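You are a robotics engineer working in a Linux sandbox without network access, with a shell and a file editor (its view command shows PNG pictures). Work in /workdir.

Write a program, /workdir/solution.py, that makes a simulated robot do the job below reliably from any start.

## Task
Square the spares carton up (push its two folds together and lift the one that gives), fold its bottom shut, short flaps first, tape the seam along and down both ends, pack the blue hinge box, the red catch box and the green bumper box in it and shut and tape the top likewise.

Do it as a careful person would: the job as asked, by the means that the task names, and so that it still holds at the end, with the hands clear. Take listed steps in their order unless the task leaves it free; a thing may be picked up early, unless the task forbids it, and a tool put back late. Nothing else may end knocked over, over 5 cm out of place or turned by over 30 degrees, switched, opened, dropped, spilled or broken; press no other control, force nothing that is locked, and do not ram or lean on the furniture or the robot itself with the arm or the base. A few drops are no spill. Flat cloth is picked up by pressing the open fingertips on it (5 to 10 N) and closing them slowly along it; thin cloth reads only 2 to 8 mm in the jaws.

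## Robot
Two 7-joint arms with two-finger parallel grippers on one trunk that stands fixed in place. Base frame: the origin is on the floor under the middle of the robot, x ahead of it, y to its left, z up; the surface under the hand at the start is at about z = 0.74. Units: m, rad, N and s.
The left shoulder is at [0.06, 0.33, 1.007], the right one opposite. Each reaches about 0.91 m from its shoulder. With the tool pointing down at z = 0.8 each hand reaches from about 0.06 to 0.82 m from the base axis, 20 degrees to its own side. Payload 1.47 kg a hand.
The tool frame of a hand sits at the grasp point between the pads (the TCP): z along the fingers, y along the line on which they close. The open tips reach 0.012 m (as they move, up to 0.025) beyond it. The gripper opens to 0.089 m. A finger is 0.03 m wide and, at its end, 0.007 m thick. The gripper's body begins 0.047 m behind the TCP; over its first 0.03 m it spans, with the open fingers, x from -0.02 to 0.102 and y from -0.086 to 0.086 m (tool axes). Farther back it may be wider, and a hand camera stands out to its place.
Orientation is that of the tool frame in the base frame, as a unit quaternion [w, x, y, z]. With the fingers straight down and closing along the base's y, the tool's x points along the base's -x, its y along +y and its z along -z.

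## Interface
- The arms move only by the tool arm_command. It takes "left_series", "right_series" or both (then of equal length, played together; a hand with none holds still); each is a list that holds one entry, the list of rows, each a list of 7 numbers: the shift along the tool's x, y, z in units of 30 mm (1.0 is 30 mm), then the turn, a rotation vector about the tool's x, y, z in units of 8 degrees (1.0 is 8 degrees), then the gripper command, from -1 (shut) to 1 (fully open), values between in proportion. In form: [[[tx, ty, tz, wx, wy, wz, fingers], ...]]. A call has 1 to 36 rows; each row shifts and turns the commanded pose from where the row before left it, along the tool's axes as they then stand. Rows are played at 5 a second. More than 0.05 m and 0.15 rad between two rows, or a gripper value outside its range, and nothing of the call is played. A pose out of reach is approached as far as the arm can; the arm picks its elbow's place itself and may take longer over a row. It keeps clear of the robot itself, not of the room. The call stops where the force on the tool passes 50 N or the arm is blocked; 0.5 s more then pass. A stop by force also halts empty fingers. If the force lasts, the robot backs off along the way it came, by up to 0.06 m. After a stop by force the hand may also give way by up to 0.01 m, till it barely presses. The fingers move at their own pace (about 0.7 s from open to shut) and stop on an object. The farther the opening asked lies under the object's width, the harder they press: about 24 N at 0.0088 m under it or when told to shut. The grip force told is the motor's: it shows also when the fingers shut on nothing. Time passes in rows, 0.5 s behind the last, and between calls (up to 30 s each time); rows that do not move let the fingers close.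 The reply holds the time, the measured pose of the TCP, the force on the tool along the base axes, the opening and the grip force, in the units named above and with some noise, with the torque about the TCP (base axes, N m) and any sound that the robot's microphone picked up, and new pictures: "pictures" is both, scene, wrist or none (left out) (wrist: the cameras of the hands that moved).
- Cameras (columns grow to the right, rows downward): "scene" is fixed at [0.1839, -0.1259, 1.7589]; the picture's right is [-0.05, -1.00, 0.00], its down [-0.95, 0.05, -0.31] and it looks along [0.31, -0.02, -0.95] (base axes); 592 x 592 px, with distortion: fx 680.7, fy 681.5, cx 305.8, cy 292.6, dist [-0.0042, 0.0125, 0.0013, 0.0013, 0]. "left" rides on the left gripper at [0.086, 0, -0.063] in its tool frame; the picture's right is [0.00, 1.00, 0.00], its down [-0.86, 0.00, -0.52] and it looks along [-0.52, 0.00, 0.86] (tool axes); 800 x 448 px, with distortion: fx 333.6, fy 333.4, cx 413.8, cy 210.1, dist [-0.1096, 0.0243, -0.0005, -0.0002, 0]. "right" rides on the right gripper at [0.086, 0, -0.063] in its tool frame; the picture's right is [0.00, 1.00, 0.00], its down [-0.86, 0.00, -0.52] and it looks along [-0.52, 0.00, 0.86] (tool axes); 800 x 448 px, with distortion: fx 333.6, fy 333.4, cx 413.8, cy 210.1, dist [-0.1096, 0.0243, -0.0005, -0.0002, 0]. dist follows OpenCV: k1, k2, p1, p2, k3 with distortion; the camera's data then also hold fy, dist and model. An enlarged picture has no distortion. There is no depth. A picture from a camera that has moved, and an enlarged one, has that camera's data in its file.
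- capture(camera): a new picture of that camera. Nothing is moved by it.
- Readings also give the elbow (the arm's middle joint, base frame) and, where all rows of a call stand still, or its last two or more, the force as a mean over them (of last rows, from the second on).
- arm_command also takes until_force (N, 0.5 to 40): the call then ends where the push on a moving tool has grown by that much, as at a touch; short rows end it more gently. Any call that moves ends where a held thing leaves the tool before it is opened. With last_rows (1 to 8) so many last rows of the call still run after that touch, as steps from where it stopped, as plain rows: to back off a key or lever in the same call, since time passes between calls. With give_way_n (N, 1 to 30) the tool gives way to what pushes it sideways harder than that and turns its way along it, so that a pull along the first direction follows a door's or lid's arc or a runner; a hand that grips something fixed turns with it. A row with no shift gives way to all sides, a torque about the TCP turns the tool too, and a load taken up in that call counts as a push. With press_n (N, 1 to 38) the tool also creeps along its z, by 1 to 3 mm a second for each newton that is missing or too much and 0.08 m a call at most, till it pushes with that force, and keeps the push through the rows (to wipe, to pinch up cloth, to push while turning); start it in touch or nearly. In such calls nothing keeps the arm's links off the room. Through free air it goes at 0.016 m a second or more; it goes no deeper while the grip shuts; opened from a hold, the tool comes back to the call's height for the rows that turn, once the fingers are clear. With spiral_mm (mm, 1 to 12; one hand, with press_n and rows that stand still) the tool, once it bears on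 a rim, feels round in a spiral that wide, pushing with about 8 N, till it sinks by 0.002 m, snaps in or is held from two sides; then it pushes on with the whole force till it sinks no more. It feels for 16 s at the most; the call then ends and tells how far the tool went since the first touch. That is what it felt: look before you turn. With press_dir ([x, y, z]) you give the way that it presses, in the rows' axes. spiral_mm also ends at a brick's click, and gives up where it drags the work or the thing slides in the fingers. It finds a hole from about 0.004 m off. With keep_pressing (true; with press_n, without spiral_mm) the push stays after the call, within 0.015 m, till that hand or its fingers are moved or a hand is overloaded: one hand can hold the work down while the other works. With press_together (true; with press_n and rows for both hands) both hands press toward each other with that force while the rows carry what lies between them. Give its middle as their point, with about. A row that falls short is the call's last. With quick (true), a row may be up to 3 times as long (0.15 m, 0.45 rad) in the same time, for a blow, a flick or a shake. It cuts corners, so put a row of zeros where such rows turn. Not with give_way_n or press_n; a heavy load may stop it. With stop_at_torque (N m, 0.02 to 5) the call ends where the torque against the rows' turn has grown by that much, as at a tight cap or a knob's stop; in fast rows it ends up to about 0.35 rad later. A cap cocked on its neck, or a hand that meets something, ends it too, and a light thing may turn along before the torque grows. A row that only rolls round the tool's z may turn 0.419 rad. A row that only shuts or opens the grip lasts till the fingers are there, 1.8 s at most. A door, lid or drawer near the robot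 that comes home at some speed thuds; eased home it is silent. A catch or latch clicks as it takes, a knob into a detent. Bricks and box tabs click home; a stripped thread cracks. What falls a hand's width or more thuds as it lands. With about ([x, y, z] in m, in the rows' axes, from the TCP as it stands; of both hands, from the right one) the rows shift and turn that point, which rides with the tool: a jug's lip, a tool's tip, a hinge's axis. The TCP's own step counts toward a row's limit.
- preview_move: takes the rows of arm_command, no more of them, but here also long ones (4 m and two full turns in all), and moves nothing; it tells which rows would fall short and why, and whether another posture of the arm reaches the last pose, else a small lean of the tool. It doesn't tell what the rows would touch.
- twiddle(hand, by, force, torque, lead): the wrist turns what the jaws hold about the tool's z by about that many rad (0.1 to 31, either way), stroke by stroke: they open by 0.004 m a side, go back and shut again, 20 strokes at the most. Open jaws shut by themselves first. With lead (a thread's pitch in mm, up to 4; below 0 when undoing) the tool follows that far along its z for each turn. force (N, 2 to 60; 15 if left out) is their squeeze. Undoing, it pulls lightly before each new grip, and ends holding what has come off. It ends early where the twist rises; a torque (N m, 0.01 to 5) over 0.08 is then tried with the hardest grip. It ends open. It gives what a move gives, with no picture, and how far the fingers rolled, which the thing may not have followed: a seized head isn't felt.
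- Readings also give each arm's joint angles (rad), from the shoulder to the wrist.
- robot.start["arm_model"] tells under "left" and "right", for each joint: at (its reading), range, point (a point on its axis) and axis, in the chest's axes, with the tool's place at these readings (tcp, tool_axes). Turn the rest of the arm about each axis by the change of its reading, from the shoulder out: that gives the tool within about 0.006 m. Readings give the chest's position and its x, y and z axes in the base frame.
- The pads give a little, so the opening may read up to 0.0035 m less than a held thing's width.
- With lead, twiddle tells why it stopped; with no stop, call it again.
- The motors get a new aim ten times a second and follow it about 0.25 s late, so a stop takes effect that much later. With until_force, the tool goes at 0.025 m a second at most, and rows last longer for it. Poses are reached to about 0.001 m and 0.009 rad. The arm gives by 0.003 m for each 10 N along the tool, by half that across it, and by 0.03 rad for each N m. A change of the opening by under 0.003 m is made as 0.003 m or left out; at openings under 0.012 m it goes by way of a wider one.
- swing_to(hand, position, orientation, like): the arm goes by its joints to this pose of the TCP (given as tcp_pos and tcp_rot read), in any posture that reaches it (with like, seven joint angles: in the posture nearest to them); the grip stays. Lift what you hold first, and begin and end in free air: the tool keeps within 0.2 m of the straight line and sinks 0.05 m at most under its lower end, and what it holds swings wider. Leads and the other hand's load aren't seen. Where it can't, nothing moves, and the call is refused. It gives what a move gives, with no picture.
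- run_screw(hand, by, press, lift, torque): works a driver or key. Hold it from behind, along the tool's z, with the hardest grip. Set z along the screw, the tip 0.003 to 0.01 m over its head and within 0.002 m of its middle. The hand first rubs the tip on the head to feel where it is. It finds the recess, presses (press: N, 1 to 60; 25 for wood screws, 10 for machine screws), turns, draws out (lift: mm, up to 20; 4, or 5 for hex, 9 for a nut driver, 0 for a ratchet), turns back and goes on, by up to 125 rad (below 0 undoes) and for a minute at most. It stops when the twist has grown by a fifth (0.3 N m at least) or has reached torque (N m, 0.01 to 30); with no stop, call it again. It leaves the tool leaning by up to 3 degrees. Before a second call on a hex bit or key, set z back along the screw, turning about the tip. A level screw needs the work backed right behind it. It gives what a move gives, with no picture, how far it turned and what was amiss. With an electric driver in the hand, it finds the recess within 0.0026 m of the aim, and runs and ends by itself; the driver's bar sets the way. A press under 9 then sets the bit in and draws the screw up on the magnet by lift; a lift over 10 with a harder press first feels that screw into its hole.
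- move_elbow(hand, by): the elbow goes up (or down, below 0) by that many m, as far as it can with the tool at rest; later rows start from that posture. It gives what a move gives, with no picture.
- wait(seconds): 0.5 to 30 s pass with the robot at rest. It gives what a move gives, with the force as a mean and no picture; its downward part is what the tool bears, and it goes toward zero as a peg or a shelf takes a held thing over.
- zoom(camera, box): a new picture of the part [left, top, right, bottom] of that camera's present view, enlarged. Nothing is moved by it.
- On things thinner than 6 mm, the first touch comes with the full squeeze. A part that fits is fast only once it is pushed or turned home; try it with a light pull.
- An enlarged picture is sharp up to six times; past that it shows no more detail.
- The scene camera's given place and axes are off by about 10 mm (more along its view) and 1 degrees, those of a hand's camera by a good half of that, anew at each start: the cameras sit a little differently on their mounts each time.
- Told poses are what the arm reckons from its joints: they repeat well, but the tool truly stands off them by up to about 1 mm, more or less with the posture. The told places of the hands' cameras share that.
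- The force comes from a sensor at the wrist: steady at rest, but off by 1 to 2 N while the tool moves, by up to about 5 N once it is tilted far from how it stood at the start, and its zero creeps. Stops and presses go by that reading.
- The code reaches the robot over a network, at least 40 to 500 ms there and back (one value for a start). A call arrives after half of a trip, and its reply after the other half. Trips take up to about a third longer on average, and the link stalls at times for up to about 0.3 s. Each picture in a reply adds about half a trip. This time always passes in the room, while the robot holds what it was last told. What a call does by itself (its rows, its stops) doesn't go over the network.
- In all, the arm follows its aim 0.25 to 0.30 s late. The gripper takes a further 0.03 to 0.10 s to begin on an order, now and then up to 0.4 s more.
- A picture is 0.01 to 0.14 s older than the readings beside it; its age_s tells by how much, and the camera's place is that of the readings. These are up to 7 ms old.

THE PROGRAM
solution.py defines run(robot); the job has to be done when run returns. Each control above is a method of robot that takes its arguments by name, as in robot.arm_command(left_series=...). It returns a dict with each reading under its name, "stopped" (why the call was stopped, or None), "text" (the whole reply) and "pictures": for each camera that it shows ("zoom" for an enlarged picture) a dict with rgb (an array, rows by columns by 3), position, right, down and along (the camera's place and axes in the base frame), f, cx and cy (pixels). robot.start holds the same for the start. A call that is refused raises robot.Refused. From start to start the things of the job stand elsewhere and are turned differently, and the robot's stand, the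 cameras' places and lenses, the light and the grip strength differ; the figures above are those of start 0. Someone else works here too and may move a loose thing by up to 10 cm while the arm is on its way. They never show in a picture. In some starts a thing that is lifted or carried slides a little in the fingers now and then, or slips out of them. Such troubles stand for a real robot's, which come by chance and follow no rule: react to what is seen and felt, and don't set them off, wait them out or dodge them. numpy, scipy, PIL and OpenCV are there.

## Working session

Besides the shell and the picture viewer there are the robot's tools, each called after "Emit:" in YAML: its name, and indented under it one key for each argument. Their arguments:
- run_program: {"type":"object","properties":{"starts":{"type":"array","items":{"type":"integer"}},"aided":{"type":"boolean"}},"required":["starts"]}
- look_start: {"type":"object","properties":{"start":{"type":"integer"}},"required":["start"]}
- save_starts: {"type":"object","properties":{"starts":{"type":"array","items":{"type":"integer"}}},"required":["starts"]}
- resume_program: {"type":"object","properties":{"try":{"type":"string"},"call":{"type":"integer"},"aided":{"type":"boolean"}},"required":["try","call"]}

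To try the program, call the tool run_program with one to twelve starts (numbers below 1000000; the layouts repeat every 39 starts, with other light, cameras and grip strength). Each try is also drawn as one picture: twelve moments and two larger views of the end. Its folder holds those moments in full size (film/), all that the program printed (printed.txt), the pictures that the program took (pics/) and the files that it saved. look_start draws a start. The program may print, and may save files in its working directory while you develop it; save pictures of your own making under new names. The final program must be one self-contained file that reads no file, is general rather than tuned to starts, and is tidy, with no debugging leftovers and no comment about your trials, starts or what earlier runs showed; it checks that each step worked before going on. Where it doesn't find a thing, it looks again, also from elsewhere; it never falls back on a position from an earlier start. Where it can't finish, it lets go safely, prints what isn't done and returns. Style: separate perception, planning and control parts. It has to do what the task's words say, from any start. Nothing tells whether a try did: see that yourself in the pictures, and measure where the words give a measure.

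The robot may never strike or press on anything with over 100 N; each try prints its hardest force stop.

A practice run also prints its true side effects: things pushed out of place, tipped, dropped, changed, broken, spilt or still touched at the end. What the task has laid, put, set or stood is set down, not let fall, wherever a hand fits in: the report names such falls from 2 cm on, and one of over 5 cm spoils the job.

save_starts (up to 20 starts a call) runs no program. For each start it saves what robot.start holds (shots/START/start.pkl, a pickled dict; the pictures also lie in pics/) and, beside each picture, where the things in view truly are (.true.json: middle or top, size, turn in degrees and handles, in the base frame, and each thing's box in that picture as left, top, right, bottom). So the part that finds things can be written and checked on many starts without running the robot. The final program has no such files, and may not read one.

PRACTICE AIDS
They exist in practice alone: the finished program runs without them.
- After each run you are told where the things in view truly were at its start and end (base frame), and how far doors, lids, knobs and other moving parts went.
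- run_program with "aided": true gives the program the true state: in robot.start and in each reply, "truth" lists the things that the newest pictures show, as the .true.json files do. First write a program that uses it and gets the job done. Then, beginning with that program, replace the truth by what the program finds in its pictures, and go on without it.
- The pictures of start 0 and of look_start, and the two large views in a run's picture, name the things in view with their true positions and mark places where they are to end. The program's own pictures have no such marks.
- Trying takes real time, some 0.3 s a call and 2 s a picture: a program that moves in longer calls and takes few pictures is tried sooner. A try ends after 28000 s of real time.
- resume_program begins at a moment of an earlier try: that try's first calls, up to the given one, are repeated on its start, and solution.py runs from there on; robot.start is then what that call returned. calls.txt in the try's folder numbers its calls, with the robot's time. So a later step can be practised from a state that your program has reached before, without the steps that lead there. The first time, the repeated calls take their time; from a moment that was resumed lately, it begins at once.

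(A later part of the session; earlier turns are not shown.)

```bash
cd /workdir; cat prog/p4_job.py
```

```text
# ======================================================================================
# The job: knowing where things are
# ======================================================================================

class Scene:
    """Looks at the things on the table, and remembers where they were seen last."""

    def __init__(self, arms):
        self.arms = arms
        self.cameras = {hand: Camera() for hand in HANDS}
        self.carton = self.gun = self.edges = None
        self.boxes = dict.fromkeys(BOX_SIZES)  # those that are not packed yet

    @property
    def safe_height(self):
        """A height at which the hands pass over the carton."""
        if not self.carton or self.carton.corner < rad(15):
            return 0.88
        return {LYING: 0.97, BOTTOM_UP: 1.05, UPRIGHT: 0.99}[self.carton.stance]

    def others(self, colour):
        return [box for box in self.boxes.values() if box.colour != colour]

    def obstacles(self, colour=None):
        """What a hand has to keep clear of: the carton once it stands, and the boxes of any other colour than this."""
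        return [room_taken(self.carton)] * (self.carton.stance == UPRIGHT) + (self.others(colour) if colour else [])

    def glance(self, *hands):
        """Pictures from where the hands are."""
        return [View(self.arms.picture(hand), self.cameras[hand], self.arms.pose(hand)) for hand in hands]

    def look(self, poses, hands=HANDS):
        self.arms.go_over({hand: poses[hand] for hand in hands}, self.safe_height)
        return self.glance(*hands)

    def search(self, name, find, views=(), hands=HANDS, least=0.42):
        """Finds a small thing in the views, or else by looking over the table from one place after another."""
        found = find(views)
        for ahead in (0.62, 0.74, 0.46):
            if found[1] < SURE:
                found = best_of([found, find(self.look(overviews(ahead), hands))])
        if found[1] < least:
            raise Failure(f"the {name} was nowhere to be seen")
        return found[0]

    def survey(self):
        """Finds the flat carton, calibrates the cameras on it, and finds the table's edges, the gun and the boxes."""
        for hand, pose in overviews(0.62).items():
            self.arms.swing(hand, pose)
        views = self.glance(*HANDS)
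        for turn in np.radians([0, 15, -15]):
            middle = spot_flat_carton(views)[0].middle
            views += self.look(looks_at(middle, turn))
            views += self.look(looks_at(middle, turn + rad(35), 0.2, 0.24))
            carton, support = find_flat_carton(views, list(self.cameras.values()))
            if support > SURE + 0.1:
                break
        else:
            raise Failure("the flat carton was nowhere to be seen")
        self.carton = carton
        views = [View(view.picture, view.camera, view.tool) for view in views]  # the fingers' places are known now
        self.edges = find_table_edges(views)
        self.gun = self.search("tape gun", find_gun, views)
        self.see_boxes(views)

    def has_fallen_in(self, colour):
        return bool(self.boxes[colour]) and is_inside(self.boxes[colour], self.carton)

    def find_box(self, colour, views):
        """Passes over the gun's red parts, and over what is in the carton unless the box has fallen in."""
        circles = [(part.middle[:2], 0.05) for part in self.gun.blocks()]
        if self.carton.stance == UPRIGHT and not self.has_fallen_in(colour):
            circles.append((self.carton.xy, 0.088))
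        return find_box(views, colour, circles)

    def see_boxes(self, views):
        """Finds the boxes that are not packed, on the table or else in the carton."""
        for colour in self.boxes:
            find = partial(self.find_box, colour)
            if self.carton.stance == UPRIGHT and find(views)[1] < SURE and self.is_in_carton(colour):
                self.boxes[colour] = Box(colour, self.carton.xy, self.carton.heading + pi / 2, BOX_SIZES[colour])
            else:
                self.boxes[colour] = self.search(f"{colour} box", find, views)

    def is_in_carton(self, colour):
        views = self.look({"left": above_opening(self.carton), "right": ASIDE["right"]})
        return shows_inside(views[:1], self.carton, colour)

    def see_fallen_box(self, colour):
        """Looks into the carton with the left hand. The box may lie askew there, so that it shows only roughly."""
        box, _ = self.find_box(colour, self.glance("left"))
        if not box or not is_inside(box, self.carton):
            raise Failure(f"the {colour} box is not seen in the carton")
        self.boxes[colour] = box
        return box

    def see_box(self, colour, hand):
        """Looks at a box from where the hand is. Tells whether it lies about where it was thought to."""
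        last, views = self.boxes[colour], self.glance(hand)
        box, support = find_box_again(views[0], last)
        if support < CERTAIN:
            box = self.search(f"{colour} box", lambda views: best_of([(box, support), self.find_box(colour, views)]), views)
        self.boxes[colour] = replace(box, heading=last.heading + wrap(box.heading - last.heading, pi))
        return box.is_at(last, 0.02, rad(15))

    def see_gun(self, hand, pose):
        """Looks at the gun with the hand at `pose`. Tells whether it lies about where it was thought to."""
        last = self.gun
        self.arms.go_over({hand: pose}, self.safe_height)
        self.arms.move({hand: pose})
        self.gun = self.search("tape gun", find_gun, self.glance(hand), (hand,), least=0.25)
        return self.gun.is_at(last, 0.02, rad(10))

    def see_gun_hold(self, last=GUN_HOLD):
        """The right hand's pose in the axes of the gun that it holds, or None if the gun does not show."""
        hold, support = find_gun_hold(self.glance("right")[0], last)
        return hold if support > SURE else None

    def see_carton(self, *guesses, hands=HANDS, views=()):
        """Finds the carton, as it was or like one of the guesses, in the views or else from one place after another."""
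        guesses = [*guesses, self.carton]
        self.carton = guesses[0]
        found = find_carton(views, guesses) if views else (None, 0.0)
        for turn, out, up in ((0.0, 0.27, 0.33), (rad(35), 0.27, 0.36), (rad(10), 0.2, 0.42)):
            if found[1] < SURE:
                views = self.look(looks_at(self.carton.middle, turn, out, up), hands)
                found = find_carton(views, guesses)
        if found[1] < SURE:
            raise Failure("the carton could not be made out")
        self.carton = found[0]
        return views

    def see_flaps(self, angles, **options):
        """Finds the standing carton, whose upper flaps should be at these angles in degrees now."""
        return self.see_carton(replace(self.carton, flaps=np.r_[np.radians(angles), self.carton.flaps[4:]]), **options)

    def see_tape(self):
        """Tells whether the carton's upper end is shut, with tape along the seam and down both ends."""
        views = self.see_flaps([90, 90, 90, 90])
        views += self.look(looks_at(self.carton.middle, rad(55), 0.27, 0.3), ("right",))
        taped = max(find_tape(views, self.carton)) < 0.005
        if taped:  # the angles of shut flaps hardly show
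            self.carton = replace(self.carton, flaps=np.r_[np.full(4, pi / 2), self.carton.flaps[4:]])
        return taped


# ======================================================================================
# The job: its steps
# ======================================================================================

class Job:
    """The steps. Each starts from what has been seen, checks what it did, and may be run again after a failure."""

    def __init__(self, robot):
        self.arms = Arms(robot)
        self.scene = Scene(self.arms)
        self.gun_home = None
        self.free_slots = list(SLOTS)
        self.taken_from = {}  # the pose in which a hand gripped the box that it holds

    @property
    def carton(self):
        return self.scene.carton

    def steps(self):
        return [("finding the things", self.scene.survey),
                ("squaring the carton", self.square_carton),
                ("shutting and taping the bottom", partial(self.seal, BOTTOM_UP)),
                ("turning the carton over", partial(self.bring_carton, UPRIGHT)),
                ("packing the boxes", self.pack),
                ("shutting and taping the top", partial(self.seal, UPRIGHT)),
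                ("taking the hands away", partial(self.step_aside, *HANDS))]

    def persist(self, step, tries=6):
        """Runs a step; after a failure lets go, looks at everything anew and runs it again."""
        for tried in range(1, tries + 1):
            try:
                if tried > 1 and self.scene.gun:
                    self.scene.see_boxes(self.scene.see_carton() + self.scene.look(overviews(0.62)))
                return step()
            except Failure:
                self.let_go()
                if tried == tries:
                    raise

    def let_go(self):
        """Lifts the hands clear, and puts what they hold back where it came from."""
        arms = self.arms
        with suppress(Failure):
            arms.rise(HANDS, 1.0, speed=0.06)
        for hand, pose in self.taken_from.items():
            with suppress(Failure):
                if hand in arms.loads:
                    self.put_box(hand, pose)
        self.taken_from.clear()
        with suppress(Failure):
            if self.gun_home:
                self.return_gun()

    def go_over(self, goals):
        self.arms.go_over(goals, self.scene.safe_height)

    def step_aside(self, *hands):
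        away = {hand: ASIDE[hand] for hand in hands if not self.arms.aim[hand].is_near(ASIDE[hand], 0.05, 1.0)}
        if away:
            self.go_over(away)

    # ---- moving boxes

    def hover(self, hand, pose):
        if not self.arms.aim[hand].is_near(pose, 0.02, 0.2):
            self.step_aside(OTHER[hand])
            self.go_over({hand: pose.opened(OPEN)})
            self.arms.move({hand: pose.opened(OPEN)})

    def hover_at_box(self, colour, hand, pose):
        """Takes the hand to `pose` above a box. Tells whether the box still lies there."""
        self.hover(hand, pose)
        if not self.scene.see_box(colour, hand):
            return False
        self.hover(hand, pose)  # it may have had to look from elsewhere
        return True

    def pick_box(self, colour, grasp):
        """Takes the box and lifts it. Tells whether that worked."""
        arms, scene, hand = self.arms, self.scene, grasp.hand
        for least_support in (SURE, 0.0):  # if it lay right after all, the last look was dazzled
            if not self.hover_at_box(colour, hand, grasp.pose(scene.boxes[colour]).moved(Z * HOVER)):
                break
            box = scene.boxes[colour]
            pose = grasp.pose(box)
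            arms.move({hand: pose.moved(Z * (grasp.depth + 0.02))})
            if (not arms.touch({hand: [pose, pose]}, force=5.0)
                    and find_box_again(scene.glance(hand)[0], box)[1] >= least_support
                    and arms.grip(hand, grasp.width(box))):
                self.taken_from[hand] = pose
                arms.attempt({hand: arms.aim[hand].moved(Z * 0.05)}, speed=0.1)
                return hand in arms.loads
            arms.release(hand, pose.gap)
            arms.move({hand: [pose.moved(Z * 0.045), pose.moved(Z * HOVER).opened(OPEN)]})
        return False

    def put_box(self, hand, pose):
        """Sets the box that the hand holds down on the table."""
        self.go_over({hand: pose.opened(None)})
        self.arms.move({hand: pose.moved(Z * 0.045).opened(None)})
        self.arms.set_down(hand, pose, pose.gap)
        self.arms.move({hand: [pose.moved(Z * 0.045), pose.moved(Z * HOVER).opened(OPEN)]})

    def free_grasp(self, box):
        """How the box would be taken if the other boxes were not there."""
        return moving_grasp(box, self.scene.obstacles(), self.arms.models)

    def find_parking(self, box, grasp):
        """The box where the hand can put it, where it hinders nothing and from where it can be packed; or None."""
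        scene, models = self.scene, self.arms.models
        obstacles = scene.obstacles(box.colour)
        waiting = [(other, self.free_grasp(other)) for other in scene.others(box.colour)]
        for place in parking_places(box, grasp, obstacles, scene.edges):
            if (not in_the_way(place, self.carton, 0.007) and not any(hems_in(place, *entry) for entry in waiting)
                    and all(models[grasp.hand].reaches_easily(grasp.pose(place).moved(Z * up)) for up in (0.0, HOVER))
                    and packing_grasp(place, obstacles, models)):
                return place
        return None

    def park_box(self, colour, taking=None):
        """Tries to move a box to a free place beside the work. Tells whether there was a way to try."""
        box = self.scene.boxes[colour]
        if taking:
            grasp = Grasp(taking.hand, taking.turn, taking.lean, PACKING_DEPTH)
        else:
            grasp = taking = moving_grasp(box, self.scene.obstacles(colour), self.arms.models)
        place = grasp and self.find_parking(box, grasp)
        if place and self.pick_box(colour, taking):
            self.put_box(grasp.hand, grasp.pose(place))
            self.scene.boxes[colour] = place
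            self.scene.see_box(colour, grasp.hand)
        return bool(place)

    def pull_box(self, colour):
        """Draws a box that cannot be gripped where it lies along; one on end falls flat."""
        scene = self.scene
        goal = (0.52, min(0.22, scene.edges.left - 0.12))
        hand, start, end = pull_path(scene.boxes[colour], goal, scene.obstacles(), scene.edges, self.arms.models)
        expected = scene.boxes[colour].xy
        if self.hover_at_box(colour, hand, start.moved(Z * 0.06).backed(0.05)):
            self.pull(hand, *(pose.moved(np.r_[scene.boxes[colour].xy - expected, 0]) for pose in (start, end)))
            scene.see_box(colour, hand)

    def pull(self, hand, start, end):
        """Presses the shut fingertips on what is at `start` and draws it along to `end`."""
        arms = self.arms
        self.hover(hand, start.moved(Z * 0.06).backed(0.05))
        arms.move({hand: [start.moved(Z * 0.03), start.moved(Z * 0.004)]}, speed=0.06)
        arms.push({hand: [(-Z, 6.0)]}, most=0.025)
        arms.move({hand: end.moved(arms.aim[hand].p - start.p)}, speed=0.06)
        arms.move({hand: [end.moved(Z * 0.03), end.moved(Z * 0.06).backed(0.05).opened(OPEN)]})

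    def park_boxes(self, is_due):
        """Parks the boxes for which `is_due` holds, as far as there is room; one that hems them in may go first."""
        scene = self.scene
        for _ in range(10):
            due = sorted(filter(is_due, scene.boxes.values()), key=lambda box: box.xy[0])
            grasps = [self.free_grasp(box) for box in due]
< truncated lines 307-416 >
..., spread)["left"].p[2]
        arms.attempt(shifted(held, Z * (lowest - held["left"].p[2])), speed=0.015, hold=0, until_force=2.5)
        outward = unit(held["right"].p - held["left"].p)
        arms.move({hand: arms.aim[hand].moved(SIDE[hand] * outward * 0.035) for hand in HANDS}, speed=0.05)
        self.scene.see_carton(goal)

    # ---- shutting and taping

    def seal(self, stance):
        """Folds the upper end shut and tapes it."""
        if self.gun_home:
            self.return_gun()
        self.bring_carton(stance)
        if min(self.carton.flaps[[0, 2]]) > rad(55) and self.scene.see_tape():
            return
        for _ in range(3):
            if min(self.carton.flaps[[1, 3]]) < rad(82) and max(self.carton.flaps[[0, 2]]) < rad(20):
                self.fold_short_flaps()
        free = self.fold_long_flaps()
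        self.pick_gun()
        self.tape(free)
        self.return_gun()
        if not self.scene.see_tape():
            raise Failure("the tape does not run along the seam and down both ends")

    def fold_short_flaps(self):
        """Bends them far into the carton and holds them there, so that they spring back only to level."""
        arms, carton = self.arms, self.carton
        poses_at = partial(on_short_flaps, carton)
        first = min(carton.flaps[[1, 3]]) - rad(25)
        self.go_over(poses_at(first))
        arms.approach(poses_at(first))
        arms.move(sweep(poses_at, first, rad(149)), speed=0.05)
        arms.wait(15)
        arms.move(sweep(poses_at, rad(149), rad(65)), speed=0.08)
        self.scene.see_flaps(np.degrees(carton.flaps[:4]) * [1, 0, 1, 0] + [0, 85, 0, 85])

    def fold_long_flaps(self):
        """Folds them down, and leaves the left hand holding its one. Returns what the hands felt when free."""
        arms, carton = self.arms, self.carton
        poses_at = partial(on_long_flaps, carton)
        first = min(carton.flaps[[0, 2]]) - rad(22)
        behind = {hand: pose.backed(0.06) for hand, pose in poses_at(first).items()}
        self.go_over(behind)
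        arms.move(behind)
        arms.approach(poses_at(first))
        free = arms.forces()
        if arms.touch(sweep(poses_at, first, max(first, rad(60))), force=13.0):
            arms.move(together([poses_at(first), behind]), speed=0.05)
            raise Failure("the long flaps jammed")
        arms.move(sweep(poses_at, max(first, rad(60)), rad(93)), speed=0.04)
        arms.push({"right": [(-Z, 12.0)]}, most=0.02, free=free)
        nearer = sweep(partial(poses_at, radius=0.026), rad(25), rad(90))  # leaves the seam free for the gun
        arms.move({"left": sweep(poses_at, rad(90), rad(35))["left"] + nearer["left"]}, speed=0.06)
        arms.push({"left": [(-Z, 16.0)]}, most=0.03, free=free)
        arms.move({"right": sweep(poses_at, rad(90), rad(40))["right"]}, speed=0.08)
        self.hold_flap(free)
        self.scene.see_flaps([90, 90, 55, 90], hands=("right",))
        if self.carton.flaps[0] < rad(75):
            raise Failure("the left hand does not hold its flap down")
        return free

    def hold_flap(self, free):
        self.arms.push({"left": [(-Z, 20.0), (self.carton.across, 0.0)]}, most=0.03, free=free)

    def pick_gun(self):
        arms = self.arms
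        for _ in range(4):
            gun = self.scene.gun
            if gun.stance != RIGHT_WAY_UP or gun.xy[1] > FOR_TAPING.xy[1]:
                raise Failure("the tape gun does not lie ready for the right hand")
            if not self.scene.see_gun("right", above_gun(gun)):
                continue
            gun = self.scene.gun
            pose = gun.place.then(GUN_HOLD).opened(GUN_GAP)
            arms.move({"right": pose.moved(Z * 0.05)})
            if not arms.touch({"right": [pose, pose]}, force=5.0) and arms.grip("right", GUN_HANDLE_WIDTH):
                hold = self.scene.see_gun_hold()
                if hold and hold.is_near(GUN_HOLD, 0.008, rad(6)):
                    self.gun_home = self.gun_home or gun
                    arms.move({"right": arms.aim["right"].moved(Z * 0.10)}, speed=0.08)
                    return
            arms.release("right", GUN_GAP)
            arms.move({"right": pose.moved(Z * 0.10)})
        raise Failure("the tape gun could not be gripped")

    def return_gun(self):
        """Lays the gun where it came from, and makes sure that it lies there."""
        arms, scene, home = self.arms, self.scene, self.gun_home
        if "right" in arms.loads:
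            if arms.aim["right"].p[2] > home.place.p[2] + 0.13:
                arms.travel({"right": carrying_pose(self.carton)})
            pose = home.place.then(scene.see_gun_hold() or GUN_HOLD)
            arms.travel({"right": pose.moved(Z * 0.10)})
            arms.move({"right": pose.moved(Z * 0.02)}, speed=0.08)
            arms.set_down("right", pose, GUN_GAP)
            arms.move({"right": arms.aim["right"].moved(Z * 0.08)})
            scene.gun = home
        else:
            scene.see_carton()
            scene.gun = scene.search("tape gun", find_gun, least=0.25)
        for _ in range(16):
            hand, pose = gun_overview(scene.gun)
            if not scene.gun.is_at(home, 0.1, pi):
                self.step_aside(OTHER[hand])
            if scene.see_gun(hand, pose):
                if scene.gun.is_at(home, 0.03, rad(15)):
                    self.gun_home = None
                    return
                self.lead_gun_home()
        raise Failure("the tape gun could not be put back")

    def lead_gun_home(self):
        """Takes one step toward that with a gun that has fallen; where its handle cannot be had, by its roll."""
        models, scene, gun = self.arms.models, self.scene, self.scene.gun
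        hands, goal = (HANDS, LANE[0]) if gun.xy[1] > BEYOND_CARTON else (("right",), FOR_FLIPPING.xy)
        if hands != HANDS and self.carton.xy[1] < FOR_TURNING.xy[1] - 0.05:  # the hand needs room beside the gun
            scene.see_carton()
            self.carry(replace(FOR_TURNING, stance=self.carton.stance, flaps=self.carton.flaps), np.radians([15, 15]))
            return
        obstacles = [body_of(self.carton)]
        way = next(((hand, path) for path in rescue_paths(gun, self.gun_home) for hand in hands
                    if hand_clearance(path[0], obstacles) > 0 and models[hand].follows(path)), None)
        if not (way and self.lead_gun(*way)):
            self.pull(*pull_path(roll_of(gun), goal, obstacles, scene.edges, models))

    def lead_gun(self, hand, path):
        """Grips the gun's handle at the start of the path, and lets go at its end. Tells whether it got hold of it."""
        arms, start = self.arms, path[0].opened(GUN_GAP)
        self.step_aside(OTHER[hand])
        self.go_over({hand: start})
        arms.move({hand: start.moved(Z * 0.12)})
        arms.touch({hand: [start, start]}, force=5.0)
        held = arms.aim[hand].is_near(start, 0.01, 0.1) and arms.grip(hand, GUN_HANDLE_WIDTH)
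        if held:
            arms.attempt({hand: path}, speed=0.08, spin=0.5)
            gun = self.scene.gun
            self.scene.gun = Gun.lying(gun.xy + (arms.aim[hand].p - start.p)[:2], gun.heading, gun.stance)
        arms.release(hand, GUN_GAP)
        arms.attempt({hand: arms.aim[hand].backed(0.04)}, speed=0.08)
        return held

    def tape(self, free):
        """Tapes the seam with the gun in the right hand, then takes both hands off the carton."""
        arms = self.arms
        arms.travel({"right": carrying_pose(self.carton)})
        hold = self.checked_hold(GUN_HOLD)
        self.hold_flap(free)
        try:
            self.lay_tape(hold)
        finally:
            arms.rise(("right",), carrying_pose(self.carton).p[2], speed=0.06)
            arms.travel({"right": carrying_pose(self.carton)})
            arms.move({"left": arms.aim["left"].moved(Z * 0.04)}, speed=0.05)

    def checked_hold(self, last):
        """How the gun lies in the fingers now."""
        hold = self.scene.see_gun_hold(last)
        if not hold or not hold.is_near(GUN_HOLD, 0.025, rad(12)):
            raise Failure("the tape gun has slipped in the fingers")
        return hold

    def lay_tape(self, hold):
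        """Rolls up the far end, along the seam and down the near end, and cuts the tape there."""
        arms, carton = self.arms, self.carton
        end = LENGTH / 2 + CARD + ROLLER_RADIUS

        def go(*stations, speed):
            """Takes the roller through stations: along the seam, up from it, and the gun's tilt in degrees."""
            arms.move({"right": [taping_pose(carton, hold, along, up, rad(tilt)) for along, up, tilt in stations]},
                      speed=speed, spin=0.4)

        def press(way, force, give, free=None):
            """Presses the roller on the carton, and tells how far it had to go."""
            before = arms.aim["right"].p
            arms.push({"right": [(way, force)]}, most=0.035, free=free, give=give)
            return (arms.aim["right"].p - before) @ way

        go((-end - 0.015, 0.07, 20), speed=0.15)
        hold = self.checked_hold(hold)
        go((-end - 0.015, 0.0, 8), (-end - 0.012, -0.03, 2), (-end - 0.005, -0.044, 0), speed=0.08)
        wall = -end - 0.005 + press(carton.along, 5.8, 0.0015)
        felt = (arms.pose("right").then(hold.inverse()).apply(GUN_ROLLER) - carton.top) @ carton.along
        go((wall, -0.005, 6), speed=0.03)
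        carton = replace(carton, xy=carton.xy + carton.along[:2] * np.clip(felt + end - 0.003, -0.008, 0.008))
        go((-end - 0.006, 0.0, 8), (-end - 0.006, 0.065, 20), (-0.089, 0.065, 20), speed=0.08)
        hold, free = self.checked_hold(hold), arms.forces()
        go((-0.089, 0.014, 20), speed=0.04)  # the roller brings the right-hand flap down
        top = 0.014 - press(-Z, 10.0, 0.0006, free)
        go((-0.05, top, 27), (0.0, top, 38), speed=0.035)
        top -= press(-Z, 7.5, 0.0007, free)  # the gun gives more as it tilts
        go((0.05, top, 50), speed=0.035)
        top -= press(-Z, 6.2, 0.0009, free)
        go((0.094, top - 0.001, 58), speed=0.035)
        go((0.105, 0.018, 58), speed=0.05)
        hold = self.checked_hold(hold)
        go((end + 0.01, 0.012, 58), (end + 0.012, -0.008, 58), speed=0.05)
        wall = end + 0.012 - press(-carton.along, 6.0, 0.0009)
        go((wall, -0.043, 58), speed=0.03)
        go((end + 0.01, -0.042, 58), (end + 0.02, -0.04, 30), speed=0.05)  # tilted so, the blade meets the wall
        press(-carton.along, 4.0, 0.0009)
        go((end + 0.045, -0.02, 30), (end + 0.045, 0.07, 20), speed=0.08)

    # ---- packing

    def pack(self):
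        for _ in range(15):
            if not self.scene.boxes:
                return
            self.bring_carton(UPRIGHT)
            if max(self.carton.flaps[[0, 2]]) > rad(-30):
                self.splay_long_flaps()
                continue
            fallen = list(filter(self.scene.has_fallen_in, self.scene.boxes))
            if fallen:
                self.unpack_box(fallen[0])
                continue
            # A box that lies on its side goes last, into the middle, where the short flaps pass over it.
            colour = min(self.scene.boxes, key=lambda colour: self.scene.boxes[colour].size[2] > 0.039)
            self.park_boxes(lambda box: box.colour == colour and self.is_unhandy(box))
            self.step_aside("right")
            if self.free_slots[0] == MIDDLE_SLOT:
                self.spread_boxes()
            self.pack_box(colour)
        raise Failure(f"these boxes are not in the carton: {', '.join(self.scene.boxes)}")

    def splay_long_flaps(self):
        """Bends them outward, to make room for the hand."""
        arms, carton = self.arms, self.carton
        poses_at = partial(inside_long_flaps, carton)
        first = max(carton.flaps[[0, 2]]) + rad(20)
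        self.go_over(poses_at(first))
        arms.approach(poses_at(first))
        arms.move(sweep(poses_at, first, rad(-92)), speed=0.05)
        arms.wait(5)
        arms.move(sweep(poses_at, rad(-92), rad(-20)), speed=0.08)
        self.scene.see_flaps([-48, 0, -48, 0])

    def unpack_box(self, colour):
        """Takes a box that has fallen into the carton out again, to set it in properly; if that fails, it stays."""
        scene = self.scene
        for _ in range(3):
            self.hover("left", above_opening(self.carton))
            grasp = unpacking_grasp(self.carton, scene.see_fallen_box(colour))
            if grasp and self.park_box(colour, grasp) and not scene.has_fallen_in(colour):
                return
        along = (scene.boxes.pop(colour).xy - self.carton.xy) @ self.carton.along[:2]
        self.free_slots.remove(min(self.free_slots, key=lambda slot: abs(slot[0] - along)))

    def spread_boxes(self):
        """Pushes the first two boxes to the carton's ends."""
        arms, pose = self.arms, spreading_pose(self.carton)
        self.go_over({"left": pose})
        arms.move({"left": pose.moved(Z * 0.11)}, speed=0.06)
        arms.approach({"left": pose}, force=4.0)
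        arms.move({"left": [pose.opened(gap) for gap in (0.03, 0.045, 0.058, 0.068, 0.068)]})
        arms.release("left", 0.055)
        arms.move({"left": arms.aim["left"].moved(Z * 0.2)})

    def pack_box(self, colour):
        arms, scene = self.arms, self.scene
        grasp = packing_grasp(scene.boxes[colour], scene.obstacles(colour), arms.models)
        if not grasp:
            raise Failure(f"the {colour} box lies where it cannot be taken")
        if not self.pick_box(colour, grasp):
            return
        box = scene.boxes[colour]
        above, pose = packing_path(self.carton, grasp, box, self.free_slots[0])
        self.go_over({"left": above})
        arms.move({"left": above})
        if not arms.touch({"left": pose.moved(Z * 0.01)}, force=5.0):
            arms.touch({"left": pose.moved(-Z * 0.012)}, force=2.5, speed=0.015)
        if arms.aim["left"].p[2] > pose.p[2] + 0.02:
            arms.move({"left": above}, speed=0.06)
            raise Failure(f"the {colour} box did not go down to the carton's floor")
        arms.release("left", box.size[1] + 0.006)
        arms.move({"left": [arms.aim["left"].backed(0.03), above]}, speed=0.06)
        flaps = self.carton.flaps
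        views = scene.see_carton(views=scene.glance("left"))
        scene.carton = replace(self.carton, flaps=flaps)  # their angles do not show well from straight above
        if not shows_inside(views, self.carton, colour):
            raise Failure(f"the {colour} box is not seen in the carton")
        del scene.boxes[colour], self.free_slots[0]


def run(robot):
    job = Job(robot)
    steps = job.steps()
    for i, (name, step) in enumerate(steps):
        try:
            job.persist(step)
        except Failure as failure:
            print(f"Stopped while {name}: {failure}. Not done: {', '.join(name for name, _ in steps[i:])}.")
            return
    print("The carton is packed, and taped at the bottom and the top.")
```

```bash
cd /workdir; sed -n 300,420p prog/p4_job.py
```

```text
    def park_boxes(self, is_due):
        """Parks the boxes for which `is_due` holds, as far as there is room; one that hems them in may go first."""
        scene = self.scene
        for _ in range(10):
            due = sorted(filter(is_due, scene.boxes.values()), key=lambda box: box.xy[0])
            grasps = [self.free_grasp(box) for box in due]
            stuck = [box for box, grasp in zip(due, grasps) if not grasp]
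            neighbours = [other for box, grasp in zip(due, grasps) for other in scene.others(box.colour)
                          if hems_in(other, box, grasp)]
            if stuck:
                self.pull_box(stuck[0].colour)
            elif not any(self.park_box(box.colour) for box in due + neighbours):
                return
            if self.arms.aim["right"].p[1] > 0:
                self.step_aside("right")

    def is_unhandy(self, box):
        return not packing_grasp(box, self.scene.obstacles(box.colour), self.arms.models)

    # ---- squaring

    def square_carton(self):
        for _ in range(12):
            if self.carton.corner > rad(76):
                return
            self.park_boxes(lambda box: in_the_way(box, self.carton))
            flat = self.carton.corner < rad(15)
            if not self.carton.is_at(FOR_SQUARING, 0.025 if flat else 0.045, rad(7 if flat else 10)):
                self.slide_carton(next_slide(self.carton))
            elif flat:
                self.park_boxes(lambda box: in_the_way(box, self.carton) or self.is_unhandy(box))
                self.lift_fold()
            else:
                self.bend_past_square()
        raise Failure("the carton did not come square")

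    def slide_carton(self, goal):
        arms, carton = self.arms, self.carton
        paths = drag_path(carton, goal)
        starts = {hand: path[0] for hand, path in paths.items()}
        self.go_over(starts)
        arms.move(shifted(starts, Z * (0.04 + WIDTH * sin(carton.corner))))
        free = arms.forces()
        arms.approach(shifted(starts, Z * 0.006), force=12.0)
        arms.push({hand: [(-Z, 9.0)] for hand in HANDS}, most=0.03, free=free)
        arms.move({hand: [pose.at_height(arms.aim[hand].p[2]) for pose in path] for hand, path in paths.items()},
                  speed=0.08)
        self.scene.see_carton(replace(goal, corner=carton.corner))

    def lift_fold(self):
        """Pushes the two folds together and lifts the one that gives."""
        arms, carton = self.arms, self.carton
        starts = {"left": at_fold(carton, "left", rad(8), 0.012), "right": at_fold(carton, "right", rad(17), 0.012)}
        self.go_over(starts)
        arms.move(shifted(starts, Z * 0.045))
        arms.approach(shifted(starts, Z * 0.003))
        free = arms.forces()
        arms.push({hand: [(-Z, 3.0)] for hand in HANDS}, most=0.015)
        resting = dict(arms.aim)
        arms.push({hand: [(-SIDE[hand] * carton.along, 32.0), (-Z, 3.0)] for hand in HANDS}, most=0.06, free=free)
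        squeeze = sum((resting[hand].p - arms.aim[hand].p) @ carton.along * SIDE[hand] - 0.012 for hand in HANDS) / 2
        lift = partial(lift_path, carton, parted(arms.aim, carton, squeeze))
        arms.move(lift(squeeze, np.radians([4, 7, 10])), speed=0.012)
        arms.move(lift(squeeze, np.radians([15, 25, 40])), speed=0.03)
        if (arms.forces()["right"] - free["right"]) @ carton.along < 11.0:  # more: it rises in one piece, still flat
            arms.move(lift(squeeze, np.radians([50, 60, 68])), speed=0.04)
            arms.move(lift(0.0, np.radians([55, 40, 30])), speed=0.08)
        else:
            arms.move(lift(0.0, np.radians([25, 10, 3])), speed=0.05)
        arms.move(parted({hand: arms.aim[hand] for hand in HANDS}, carton, 0.02))
        self.scene.see_carton(replace(carton, corner=rad(27)))

    def bend_past_square(self):
        """Pushes the lifted fold over so far that the carton is square once it has sprung back."""
        arms, carton = self.arms, self.carton
        seats = on_folds(carton, carton.corner)
        apart = parted(seats, carton, 0.022)  # the right fingertip has to pass the overhanging fold
        self.go_over(apart)
        arms.move(shifted(apart, Z * 0.05), speed=0.1)
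        arms.approach(together([apart, parted(seats, carton, 0.004)]))
        arms.push({hand: [(-SIDE[hand] * carton.along, 2.3)] for hand in HANDS}, most=0.025)
        carton = replace(carton, xy=carton.xy + sum(arms.aim[hand].p - seats[hand].p for hand in HANDS)[:2] / 2)
        self.scene.carton = replace(carton, corner=rad(85))
        arms.move(sweep(partial(on_folds, carton), carton.corner + rad(5), rad(108)), speed=0.045)
        arms.move({"left": [arms.aim["left"].moved(Z * up - carton.along * out)
                            for out, up in ((0.04, 0.04), (0.11, 0.08))]})
        arms.move({"right": [straddle(carton, corner, 0.003) for corner in np.radians([116, 124, 130, 135])]}, speed=0.04)
        arms.wait(3)
        arms.move({"right": [straddle(carton, corner, 0.0) for corner in np.radians([125, 115, 105, 95])]
                   + [straddle(carton, corner, -0.006).moved(carton.along * 0.005) for corner in np.radians([85, 72])]},
                  speed=0.06)
        self.scene.see_carton()

    # ---- turning

    def bring_carton(self, stance):
        """Stands the carton at the place for taping."""
        for _ in range(6):
            if self.carton.is_at(replace(FOR_TAPING, stance=stance), 0.025, rad(7)):
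                return
            self.carry(*next_carry(self.carton, stance))
        raise Failure(f"the carton could not be stood {stance}")

    def carry(self, goal, rolls):
        """Clamps the carton by its ends and sets it down as `goal`, the hands rolling from one angle to the other."""
        arms, carton = self.arms, self.carton
        touching = clamp(carton.middle, carton.heading, rolls[0])
        self.go_over(parted(touching, carton, 0.06))
        arms.raise_elbows()
        arms.move(shifted(parted(touching, carton, 0.06), Z * 0.03), speed=0.1)
        arms.approach(together([parted(touching, carton, distance) for distance in (0.03, 0.004)]))
        arms.push({hand: [(-SIDE[hand] * carton.along, 11.0)] for hand in HANDS}, most=0.025)
        spread = (arms.aim["right"].p - touching["right"].p) @ carton.along
        arms.attempt(carry_path(carton, goal, rolls, spread), speed=0.1)
        held = {hand: arms.aim[hand] for hand in HANDS}
        lowest = clamp(goal.middle - Z * 0.008, goal.heading, rolls[1], spread)["left"].p[2]
        arms.attempt(shifted(held, Z * (lowest - held["left"].p[2])), speed=0.015, hold=0, until_force=2.5)
        outward = unit(held["right"].p - held["left"].p)
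        arms.move({hand: arms.aim[hand].moved(SIDE[hand] * outward * 0.035) for hand in HANDS}, speed=0.05)
        self.scene.see_carton(goal)
```

```bash
cd /workdir; sed -n 1,330p prog/p2_planning.py
```

```text
# ======================================================================================
# Planning: the arms' kinematics
# ======================================================================================

USUAL_POSTURE = np.array([0.0, 0.3, 0.0, 1.6, 0.0, 1.2, 0.0])


class ArmModel:
    """Tells which poses an arm reaches, and which way round its wrist has to turn to get there."""

    def __init__(self, start, hand):
        data = start["arm_model"][hand]
        origin, chest = np.array(start["chest position"]), np.array(start["chest axes"])
        self.zero = np.array(data["at"])
        self.low, self.high = np.array(data["range"]).T
        self.low[5] = -0.35  # the arm does not follow a line on which its wrist would flip over
        self.points = origin + np.array(data["point"]) @ chest
        self.axes = np.array([unit(axis) for axis in data["axis"]]) @ chest
        x, _, z = np.array(data["tool_axes"]) @ chest
        self.tool = Pose(origin + np.array(data["tcp"]) @ chest, frame(z, x))
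        self.shoulder = self.points[0]

    def chain(self, joints):
        """The tool's pose, and a point on each joint's axis and that axis."""
        turn, shift = np.eye(3), np.zeros(3)
        points, axes = np.empty((7, 3)), np.empty((7, 3))
        for i, angle in enumerate(joints - self.zero):
            points[i], axes[i] = turn @ self.points[i] + shift, turn @ self.axes[i]
            step = rotation(axes[i] * angle)
            turn, shift = step @ turn, step @ (shift - points[i]) + points[i]
        return Pose(turn @ self.tool.p + shift, turn @ self.tool.R), points, axes

    def solve(self, goal, joints, rounds=50):
        """The joint angles for `goal` that are found from `joints`, elbow high, and the error that is left."""
        for i in range(rounds):
            tool, points, axes = self.chain(joints)
            error = np.r_[goal.p - tool.p, 0.3 * rotation_vector(goal.R @ tool.R.T)]
            jacobian = np.vstack([np.cross(axes, tool.p - points).T, 0.3 * axes.T])
            inverse = jacobian.T @ np.linalg.inv(jacobian @ jacobian.T + 1e-4 * np.eye(6))
            step = inverse @ error * min(1.0, 0.1 / (norm(error) + 1e-9))
            if i < 0.7 * rounds:
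                wish = np.maximum(0, self.low + 0.4 - joints) - np.maximum(0, joints - self.high + 0.4)
                wish[:3] += 0.5 * np.cross(axes[:3], points[3] - points[:3])[:, 2]
                step += wish - inverse @ jacobian @ wish
            joints = np.clip(joints + step * min(1.0, 0.4 / (abs(step).max() + 1e-9)), self.low, self.high)
        return joints, norm(error)

    def posture(self, goal, near=USUAL_POSTURE):
        """The best joint angles for `goal` near the given ones, and the error that is left."""
        def cost(solution):
            joints, error = solution
            leeway = min(0.3, (joints - self.low).min(), (self.high - joints).min())
            return 1000 * error + abs(joints - near) @ [1, 1, 1, 1, 0.7, 0.5, 0.2] - 5 * leeway
        return min((self.solve(goal, np.r_[near[:4], np.clip(near[4] + roll, -3, 3), near[5], twist])
                    for roll in (0, 1.5, -1.5) for twist in (-2, 0, 2)), key=cost)

    def reaches(self, goal, leeway=0.025):
        """Whether `goal` is in reach, with some length of arm and some turn of the joints to spare."""
        joints, error = self.posture(goal.moved(unit(goal.p - self.shoulder) * leeway))
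        return error < 1e-3 and min((joints - self.low).min(), (self.high - joints).min()) > 0.15

    def reaches_easily(self, goal):
        """Whether it reaches `goal` with its wrist well bent, where a short move needs no wide turn of a joint."""
        joints, _ = self.posture(goal)
        return joints[5] > 0.3 and abs(joints[4]) < 2.0 and self.reaches(goal)

    def follows(self, path):
        """Whether the arm gets down to the first pose, and from each to the next, without a change of posture."""
        joints, _ = self.posture(path[0])
        for pose in [path[0].moved(Z * HOVER)] + path:
            joints, error = self.solve(pose, joints)
            if error > 1e-3 or min((joints - self.low).min(), (self.high - joints).min()) < 0.15:
                return False
        return True

    def within_reach(self, goal):
        """`goal`, drawn in toward the shoulder if the arm is too short for it."""
        inward = unit((self.shoulder - goal.p) * [1, 1, 0])
        while norm(goal.backed(0.2).p - self.shoulder) > 0.62 and not self.reaches(goal, 0.01):
            goal = goal.moved(inward * 0.03)
        return goal

    def transit(self, start, goal, joints, goal_joints):
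        """Rows along the straight line to `goal`, turned as the joints would turn the tool; or None."""
        count = 2
        while count < 100:
            rows = [Pose(start.p + (goal.p - start.p) * s, self.chain(joints + (goal_joints - joints) * s)[0].R, goal.gap)
                    for s in np.arange(1, count) / count] + [goal]
            turns = [norm(rotation_vector(a.R.T @ b.R)) for a, b in zip([start] + rows, rows)]
            if norm(goal.p - start.p) / count < 0.045 and max(turns) < 0.14:
                return rows
            count += 1 + count // 6
        return None


def is_contorted(joints, planned):
    """Whether the wrist has gone round the other way than planned, or the shoulder has wound itself up."""
    return abs(joints[4] - planned[4]) > 2.5 or abs(joints[0] - joints[2]) > 2.6


# ======================================================================================
# Planning: where the work is done, and where to look from
# ======================================================================================

# The carton's places: at each of them both arms reach all that they have to do there.
FOR_SQUARING = Carton(LYING, np.array([0.525, -0.03]), rad(-109), FLAT_CORNER)
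FOR_TURNING = Carton(LYING, np.array([0.50, -0.06]), rad(-102))
FOR_TAPING = Carton(BOTTOM_UP, np.array([0.44, -0.18]), rad(-127))
HOVER = 0.10  # the height above a grasp from which the hand takes a last look
LOOK_BEARING = {"left": rad(75), "right": rad(-60)}
ASIDE = {"left": Pose(np.array([0.34, 0.47, 1.12]), leaning(-X, 0.0), OPEN),
         "right": Pose(np.array([0.40, -0.42, 1.06]), leaning(-X, 0.0), OPEN)}


def look_pose(target, bearing, out, up):
    """The pose whose camera, `out` from the target toward `bearing` and `up` above it, looks at it."""
    axes = leaning(-level(bearing), math.atan2(out, up) - CAMERA_PITCH)
    return Pose(target + level(bearing) * out + Z * up - axes @ CAMERA_PLACE, axes, OPEN)


def looks_at(target, turn=0.0, out=0.27, up=0.33):
    """Poses for both hands to look at something from either side; `turn` brings them round toward the robot."""
    target = np.clip(target, [0.38, -0.25, TABLE], [0.58, 0.1, 1.0])
    return {hand: look_pose(target, LOOK_BEARING[hand] - SIDE[hand] * turn, out, up) for hand in HANDS}


def overviews(ahead):
    """Poses from which the two cameras see the table from above, `ahead` of the robot."""
    return {hand: look_pose(on_table([ahead, y]), 0.0, 0.0, 0.48) for hand, y in (("left", 0.18), ("right", -0.33))}


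# ======================================================================================
# Planning: the carton
# ======================================================================================

SQUEEZE_GAP, CLAMP_GAP, STRADDLE_GAP = 0.05, 0.06, 0.065
CLAMP_SLOPE = rad(35)


def next_slide(carton):
    """The flat carton after one more slide toward the place for squaring; a wide turn takes two."""
    turn = wrap(FOR_SQUARING.heading - carton.heading)
    heading = carton.heading + (turn if abs(turn) < rad(60) else turn / 2)
    return replace(FOR_SQUARING, xy=(FOR_SQUARING.middle - level(heading) * WIDTH / 2)[:2], heading=heading)


def drag_path(carton, goal):
    """Each hand's waypoints for sliding the carton to `goal`, pressed flat under its shut fingertips."""
    carton = replace(carton, corner=FLAT_CORNER)
    turn = wrap(goal.heading - carton.heading)
    skew = -pi / 2 - turn / 2 - carton.heading  # keeps the hands side by side all the way
    spread = 1 / max(abs(cos(skew)) / 0.14, abs(sin(skew)) / 0.10)
    stages = [(carton.middle, carton.heading)]
    stages += [(goal.middle, carton.heading + turn * s) for s in np.linspace(0, 1, 2 + int(abs(turn) / rad(10)))]
    paths = {}
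    for hand in HANDS:
        axes = leaning(level(SIDE[hand] * rad(25)), rad(22), level(-SIDE[hand] * rad(20)))
        paths[hand] = [fingertips_at(middle + level(heading + skew) * SIDE[hand] * spread + Z * 0.012, axes, SHUT)
                       for middle, heading in stages]
    return paths


def at_fold(carton, hand, lean, distance=0.0):
    """The hand behind its fold of the lying carton, the heels of its fingertips on the table.

    The lean sets how high the leading edges of the fingertips are.
    """
    inward = -SIDE[hand] * carton.along
    fold = on_table(carton.xy) - inward * (LENGTH / 2 + (WIDTH if hand == "right" else 0.0))
    edge = fold - inward * distance + Z * 2 * FINGER_HALF_WIDTH * sin(lean)
    return fingertips_at(edge, leaning(inward, lean), SQUEEZE_GAP, x=-FINGER_HALF_WIDTH)


def lifted_fold(carton, corner):
    """Where the fold that gives is when the carton has opened to the angle `corner`."""
    return on_table(carton.xy, CARD) + carton.along * (LENGTH / 2 + WIDTH * cos(corner)) + Z * WIDTH * sin(corner)


def lift_path(carton, touching, squeeze, corners):
    """Each hand's waypoints, from the poses where they touch the folds; `squeeze` eases as the carton opens."""
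    paths = {hand: [] for hand in HANDS}
    for corner in corners:
        share = np.interp(corner, np.radians([4, 7, 10, 15, 25, 40]), [1.0, 0.9, 0.73, 0.45, 0.23, 0.08])
        below_fold = np.interp(corner, np.radians([25, 50]), [0.0, 0.004])
        rise = lifted_fold(carton, corner) - lifted_fold(carton, FLAT_CORNER) - Z * below_fold
        paths["left"].append(touching["left"].moved(carton.along * squeeze * share))
        paths["right"].append(touching["right"].moved(rise - carton.along * squeeze * share))
    return paths


def backstop(carton, corner):
    """The left hand at the foot of its end wall, leaning back so that the wall can come over."""
    lean, lift = rad(44), 0.002
    height = 2 * FINGER_HALF_WIDTH * sin(lean) + lift - CARD
    inward = min(0.019, (height * cos(corner) - CARD) / sin(corner))
    return at_fold(carton, "left", lean, -inward).moved(Z * lift)


def straddle(carton, corner, pressing):
    """The right hand astride the lifted fold: one finger behind the end wall, the other over the upper wall."""
    lean = rad(25)
    axes = leaning(-carton.along, lean, carton.across)
    depth = STRADDLE_GAP * sin(lean) + pressing
    tip = (lifted_fold(carton, corner) + (carton.along + Z) * CARD
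           - Z * depth - carton.along * depth * min(math.tan(lean), 1 / math.tan(corner)))
    return fingertips_at(tip, axes, STRADDLE_GAP, y=math.copysign(STRADDLE_GAP / 2, axes[:, 1] @ carton.along))


def on_folds(carton, corner):
    """Both hands as they push the lying carton over; as it gets stiffer, the right one keeps it from rearing up."""
    pressing = np.interp(corner, np.radians([35, 65]), [-0.005, 0.003])
    return {"left": backstop(carton, corner), "right": straddle(carton, corner, pressing)}


def clamp(middle, heading, roll, spread=0.0):
    """Both hands with their fingertips on the end walls, or `spread` away; they turn the carton by `roll`."""
    up = Z * cos(roll) + level(heading + pi / 2) * sin(roll)
    poses = {}
    for hand in HANDS:
        outward = SIDE[hand] * level(heading)
        axes = frame(-outward * cos(CLAMP_SLOPE) - up * sin(CLAMP_SLOPE), -up)
        poses[hand] = fingertips_at(middle + outward * (LENGTH / 2 + CARD + spread), axes, CLAMP_GAP,
                                    x=-FINGER_HALF_WIDTH)
    return poses


def next_carry(carton, stance):
    """The carton after one more carry on its way to stand for taping, and the angles between which the hands roll."""
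    same, swapped = carton.flaps, np.roll(carton.flaps, 4)
    if carton.stance == stance:
        return replace(FOR_TAPING, stance=stance, flaps=same), np.radians([15, 15])
    if carton.stance == BOTTOM_UP:
        return replace(FOR_TURNING, flaps=swapped), np.radians([20, -70])
    if stance == BOTTOM_UP:
        return replace(FOR_TAPING, flaps=swapped), np.radians([-68, 22])
    return replace(FOR_TURNING, stance=UPRIGHT, flaps=same), np.radians([45, -45])


def carry_path(carton, goal, rolls, spread):
    """Each hand's waypoints for taking the clamped carton to just above `goal`, rolling from one angle to the other."""
    turn = wrap(goal.heading - carton.heading)
    height = 0.16 if rolls[0] != rolls[1] else carton.middle[2] - TABLE + 0.015
    stages = [clamp(on_table(carton.xy + (goal.xy - carton.xy) * s, height), carton.heading + turn * s,
                    rolls[0] + (rolls[1] - rolls[0]) * s, spread) for s in np.linspace(0, 1, 13)]
    return together(stages + [clamp(goal.middle + Z * 0.008, goal.heading, rolls[1], spread)])


def on_flap(wall, angle, radius, axes, side=1):
    """Shut fingertips on the outer (1) or inner (-1) side of a wall's upper flap, `radius` from the crease."""
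    flap = flap_of(wall, angle)
    _, face, way = flap.axes.T
    clear = CARD / 2 + FINGER_HALF_WIDTH * abs(face @ axes[:, 0]) + FINGER_THICKNESS * abs(face @ axes[:, 1])
    return fingertips_at(flap.middle + way * (radius - FLAP / 2) + face * side * clear, axes, SHUT)


def on_short_flaps(carton, angle):
    walls = {hand: carton.walls()[i] for hand, i in SHORT_FLAPS.items()}
    return {hand: on_flap(wall, angle, 0.052, leaning(-wall.axes[:, 1], rad(20))) for hand, wall in walls.items()}


def on_long_flaps(carton, angle, radius=0.05):
    walls = {hand: carton.walls()[i] for hand, i in LONG_FLAPS.items()}
    return {hand: on_flap(wall, angle, radius, leaning(-wall.axes[:, 1], rad(40), -carton.along))
            for hand, wall in walls.items()}


def inside_long_flaps(carton, angle):
    walls = {hand: carton.walls()[i] for hand, i in LONG_FLAPS.items()}
    return {hand: on_flap(wall, angle, 0.056, leaning(-wall.axes[:, 1], rad(22), -carton.along), side=-1)
            for hand, wall in walls.items()}


def sweep(poses_at, start, end):
    """Each hand's path through the poses that belong to the angles from `start` to `end`."""
    return together([poses_at(angle) for angle in np.linspace(start, end, 2 + int(abs(end - start) / rad(8)))])


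def together(stages):
    """Each hand's path through a list of poses for both."""
    return {hand: [stage[hand] for stage in stages] for hand in stages[0]}


def shifted(poses, shift):
    return {hand: pose.moved(shift) for hand, pose in poses.items()}


def parted(poses, carton, distance):
    """The poses with each hand that much farther out toward its end of the carton."""
    return {hand: pose.moved(SIDE[hand] * carton.along * distance) for hand, pose in poses.items()}


# ======================================================================================
# Planning: the tape gun
# ======================================================================================

# The hand in the gun's axes. It leans so that the handle rests against its body and the gun cannot droop.
GUN_HOLD = Pose(GUN_GRIP, leaning(X, rad(47), X))
GUN_GAP = 0.05


def above_gun(gun):
    return gun.place.then(GUN_HOLD).moved(Z * 0.12).backed(0.03).opened(OPEN)


def gun_overview(gun):
    """The hand on the gun's side, and a pose from which its camera sees the whole gun."""
    target = on_table(np.clip(gun.xy, [0.42, -0.55], [0.9, 0.3]))
    return "left" if target[1] > -0.05 else "right", look_pose(target, 0.0, min(0.0, 0.7 - target[0]), 0.36)


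def taping_pose(carton, hold, along, up, tilt, across=0.0):
    """The hand's pose with the roller `along` the seam and `up` from its middle; the handle leads by `tilt`."""
    nose = -Z * cos(tilt) - carton.along * sin(tilt)
    axes = frame(carton.across, nose)
    roller = carton.top + carton.along * along + carton.across * across + Z * up
    return Pose(roller + axes @ (hold.p - GUN_ROLLER), axes @ hold.R)


def carrying_pose(carton):
    """The hand's pose with the gun hanging nose down over the table beside the carton, and higher than that."""
    return taping_pose(carton, GUN_HOLD, 0.05, 0.085, rad(32), 0.14)


# A place with room to turn a gun that has fallen, and how it lies there before it is turned over.
FOR_FLIPPING = Gun.lying(np.array([0.58, -0.48]), pi, UPSIDE_DOWN)
# The way from the left past the carton, which has room for a gun that lies along it.
LANE = np.array([(0.58, 0.12), (0.65, 0.04), (0.65, -0.42)])
BEYOND_CARTON = -0.24
```

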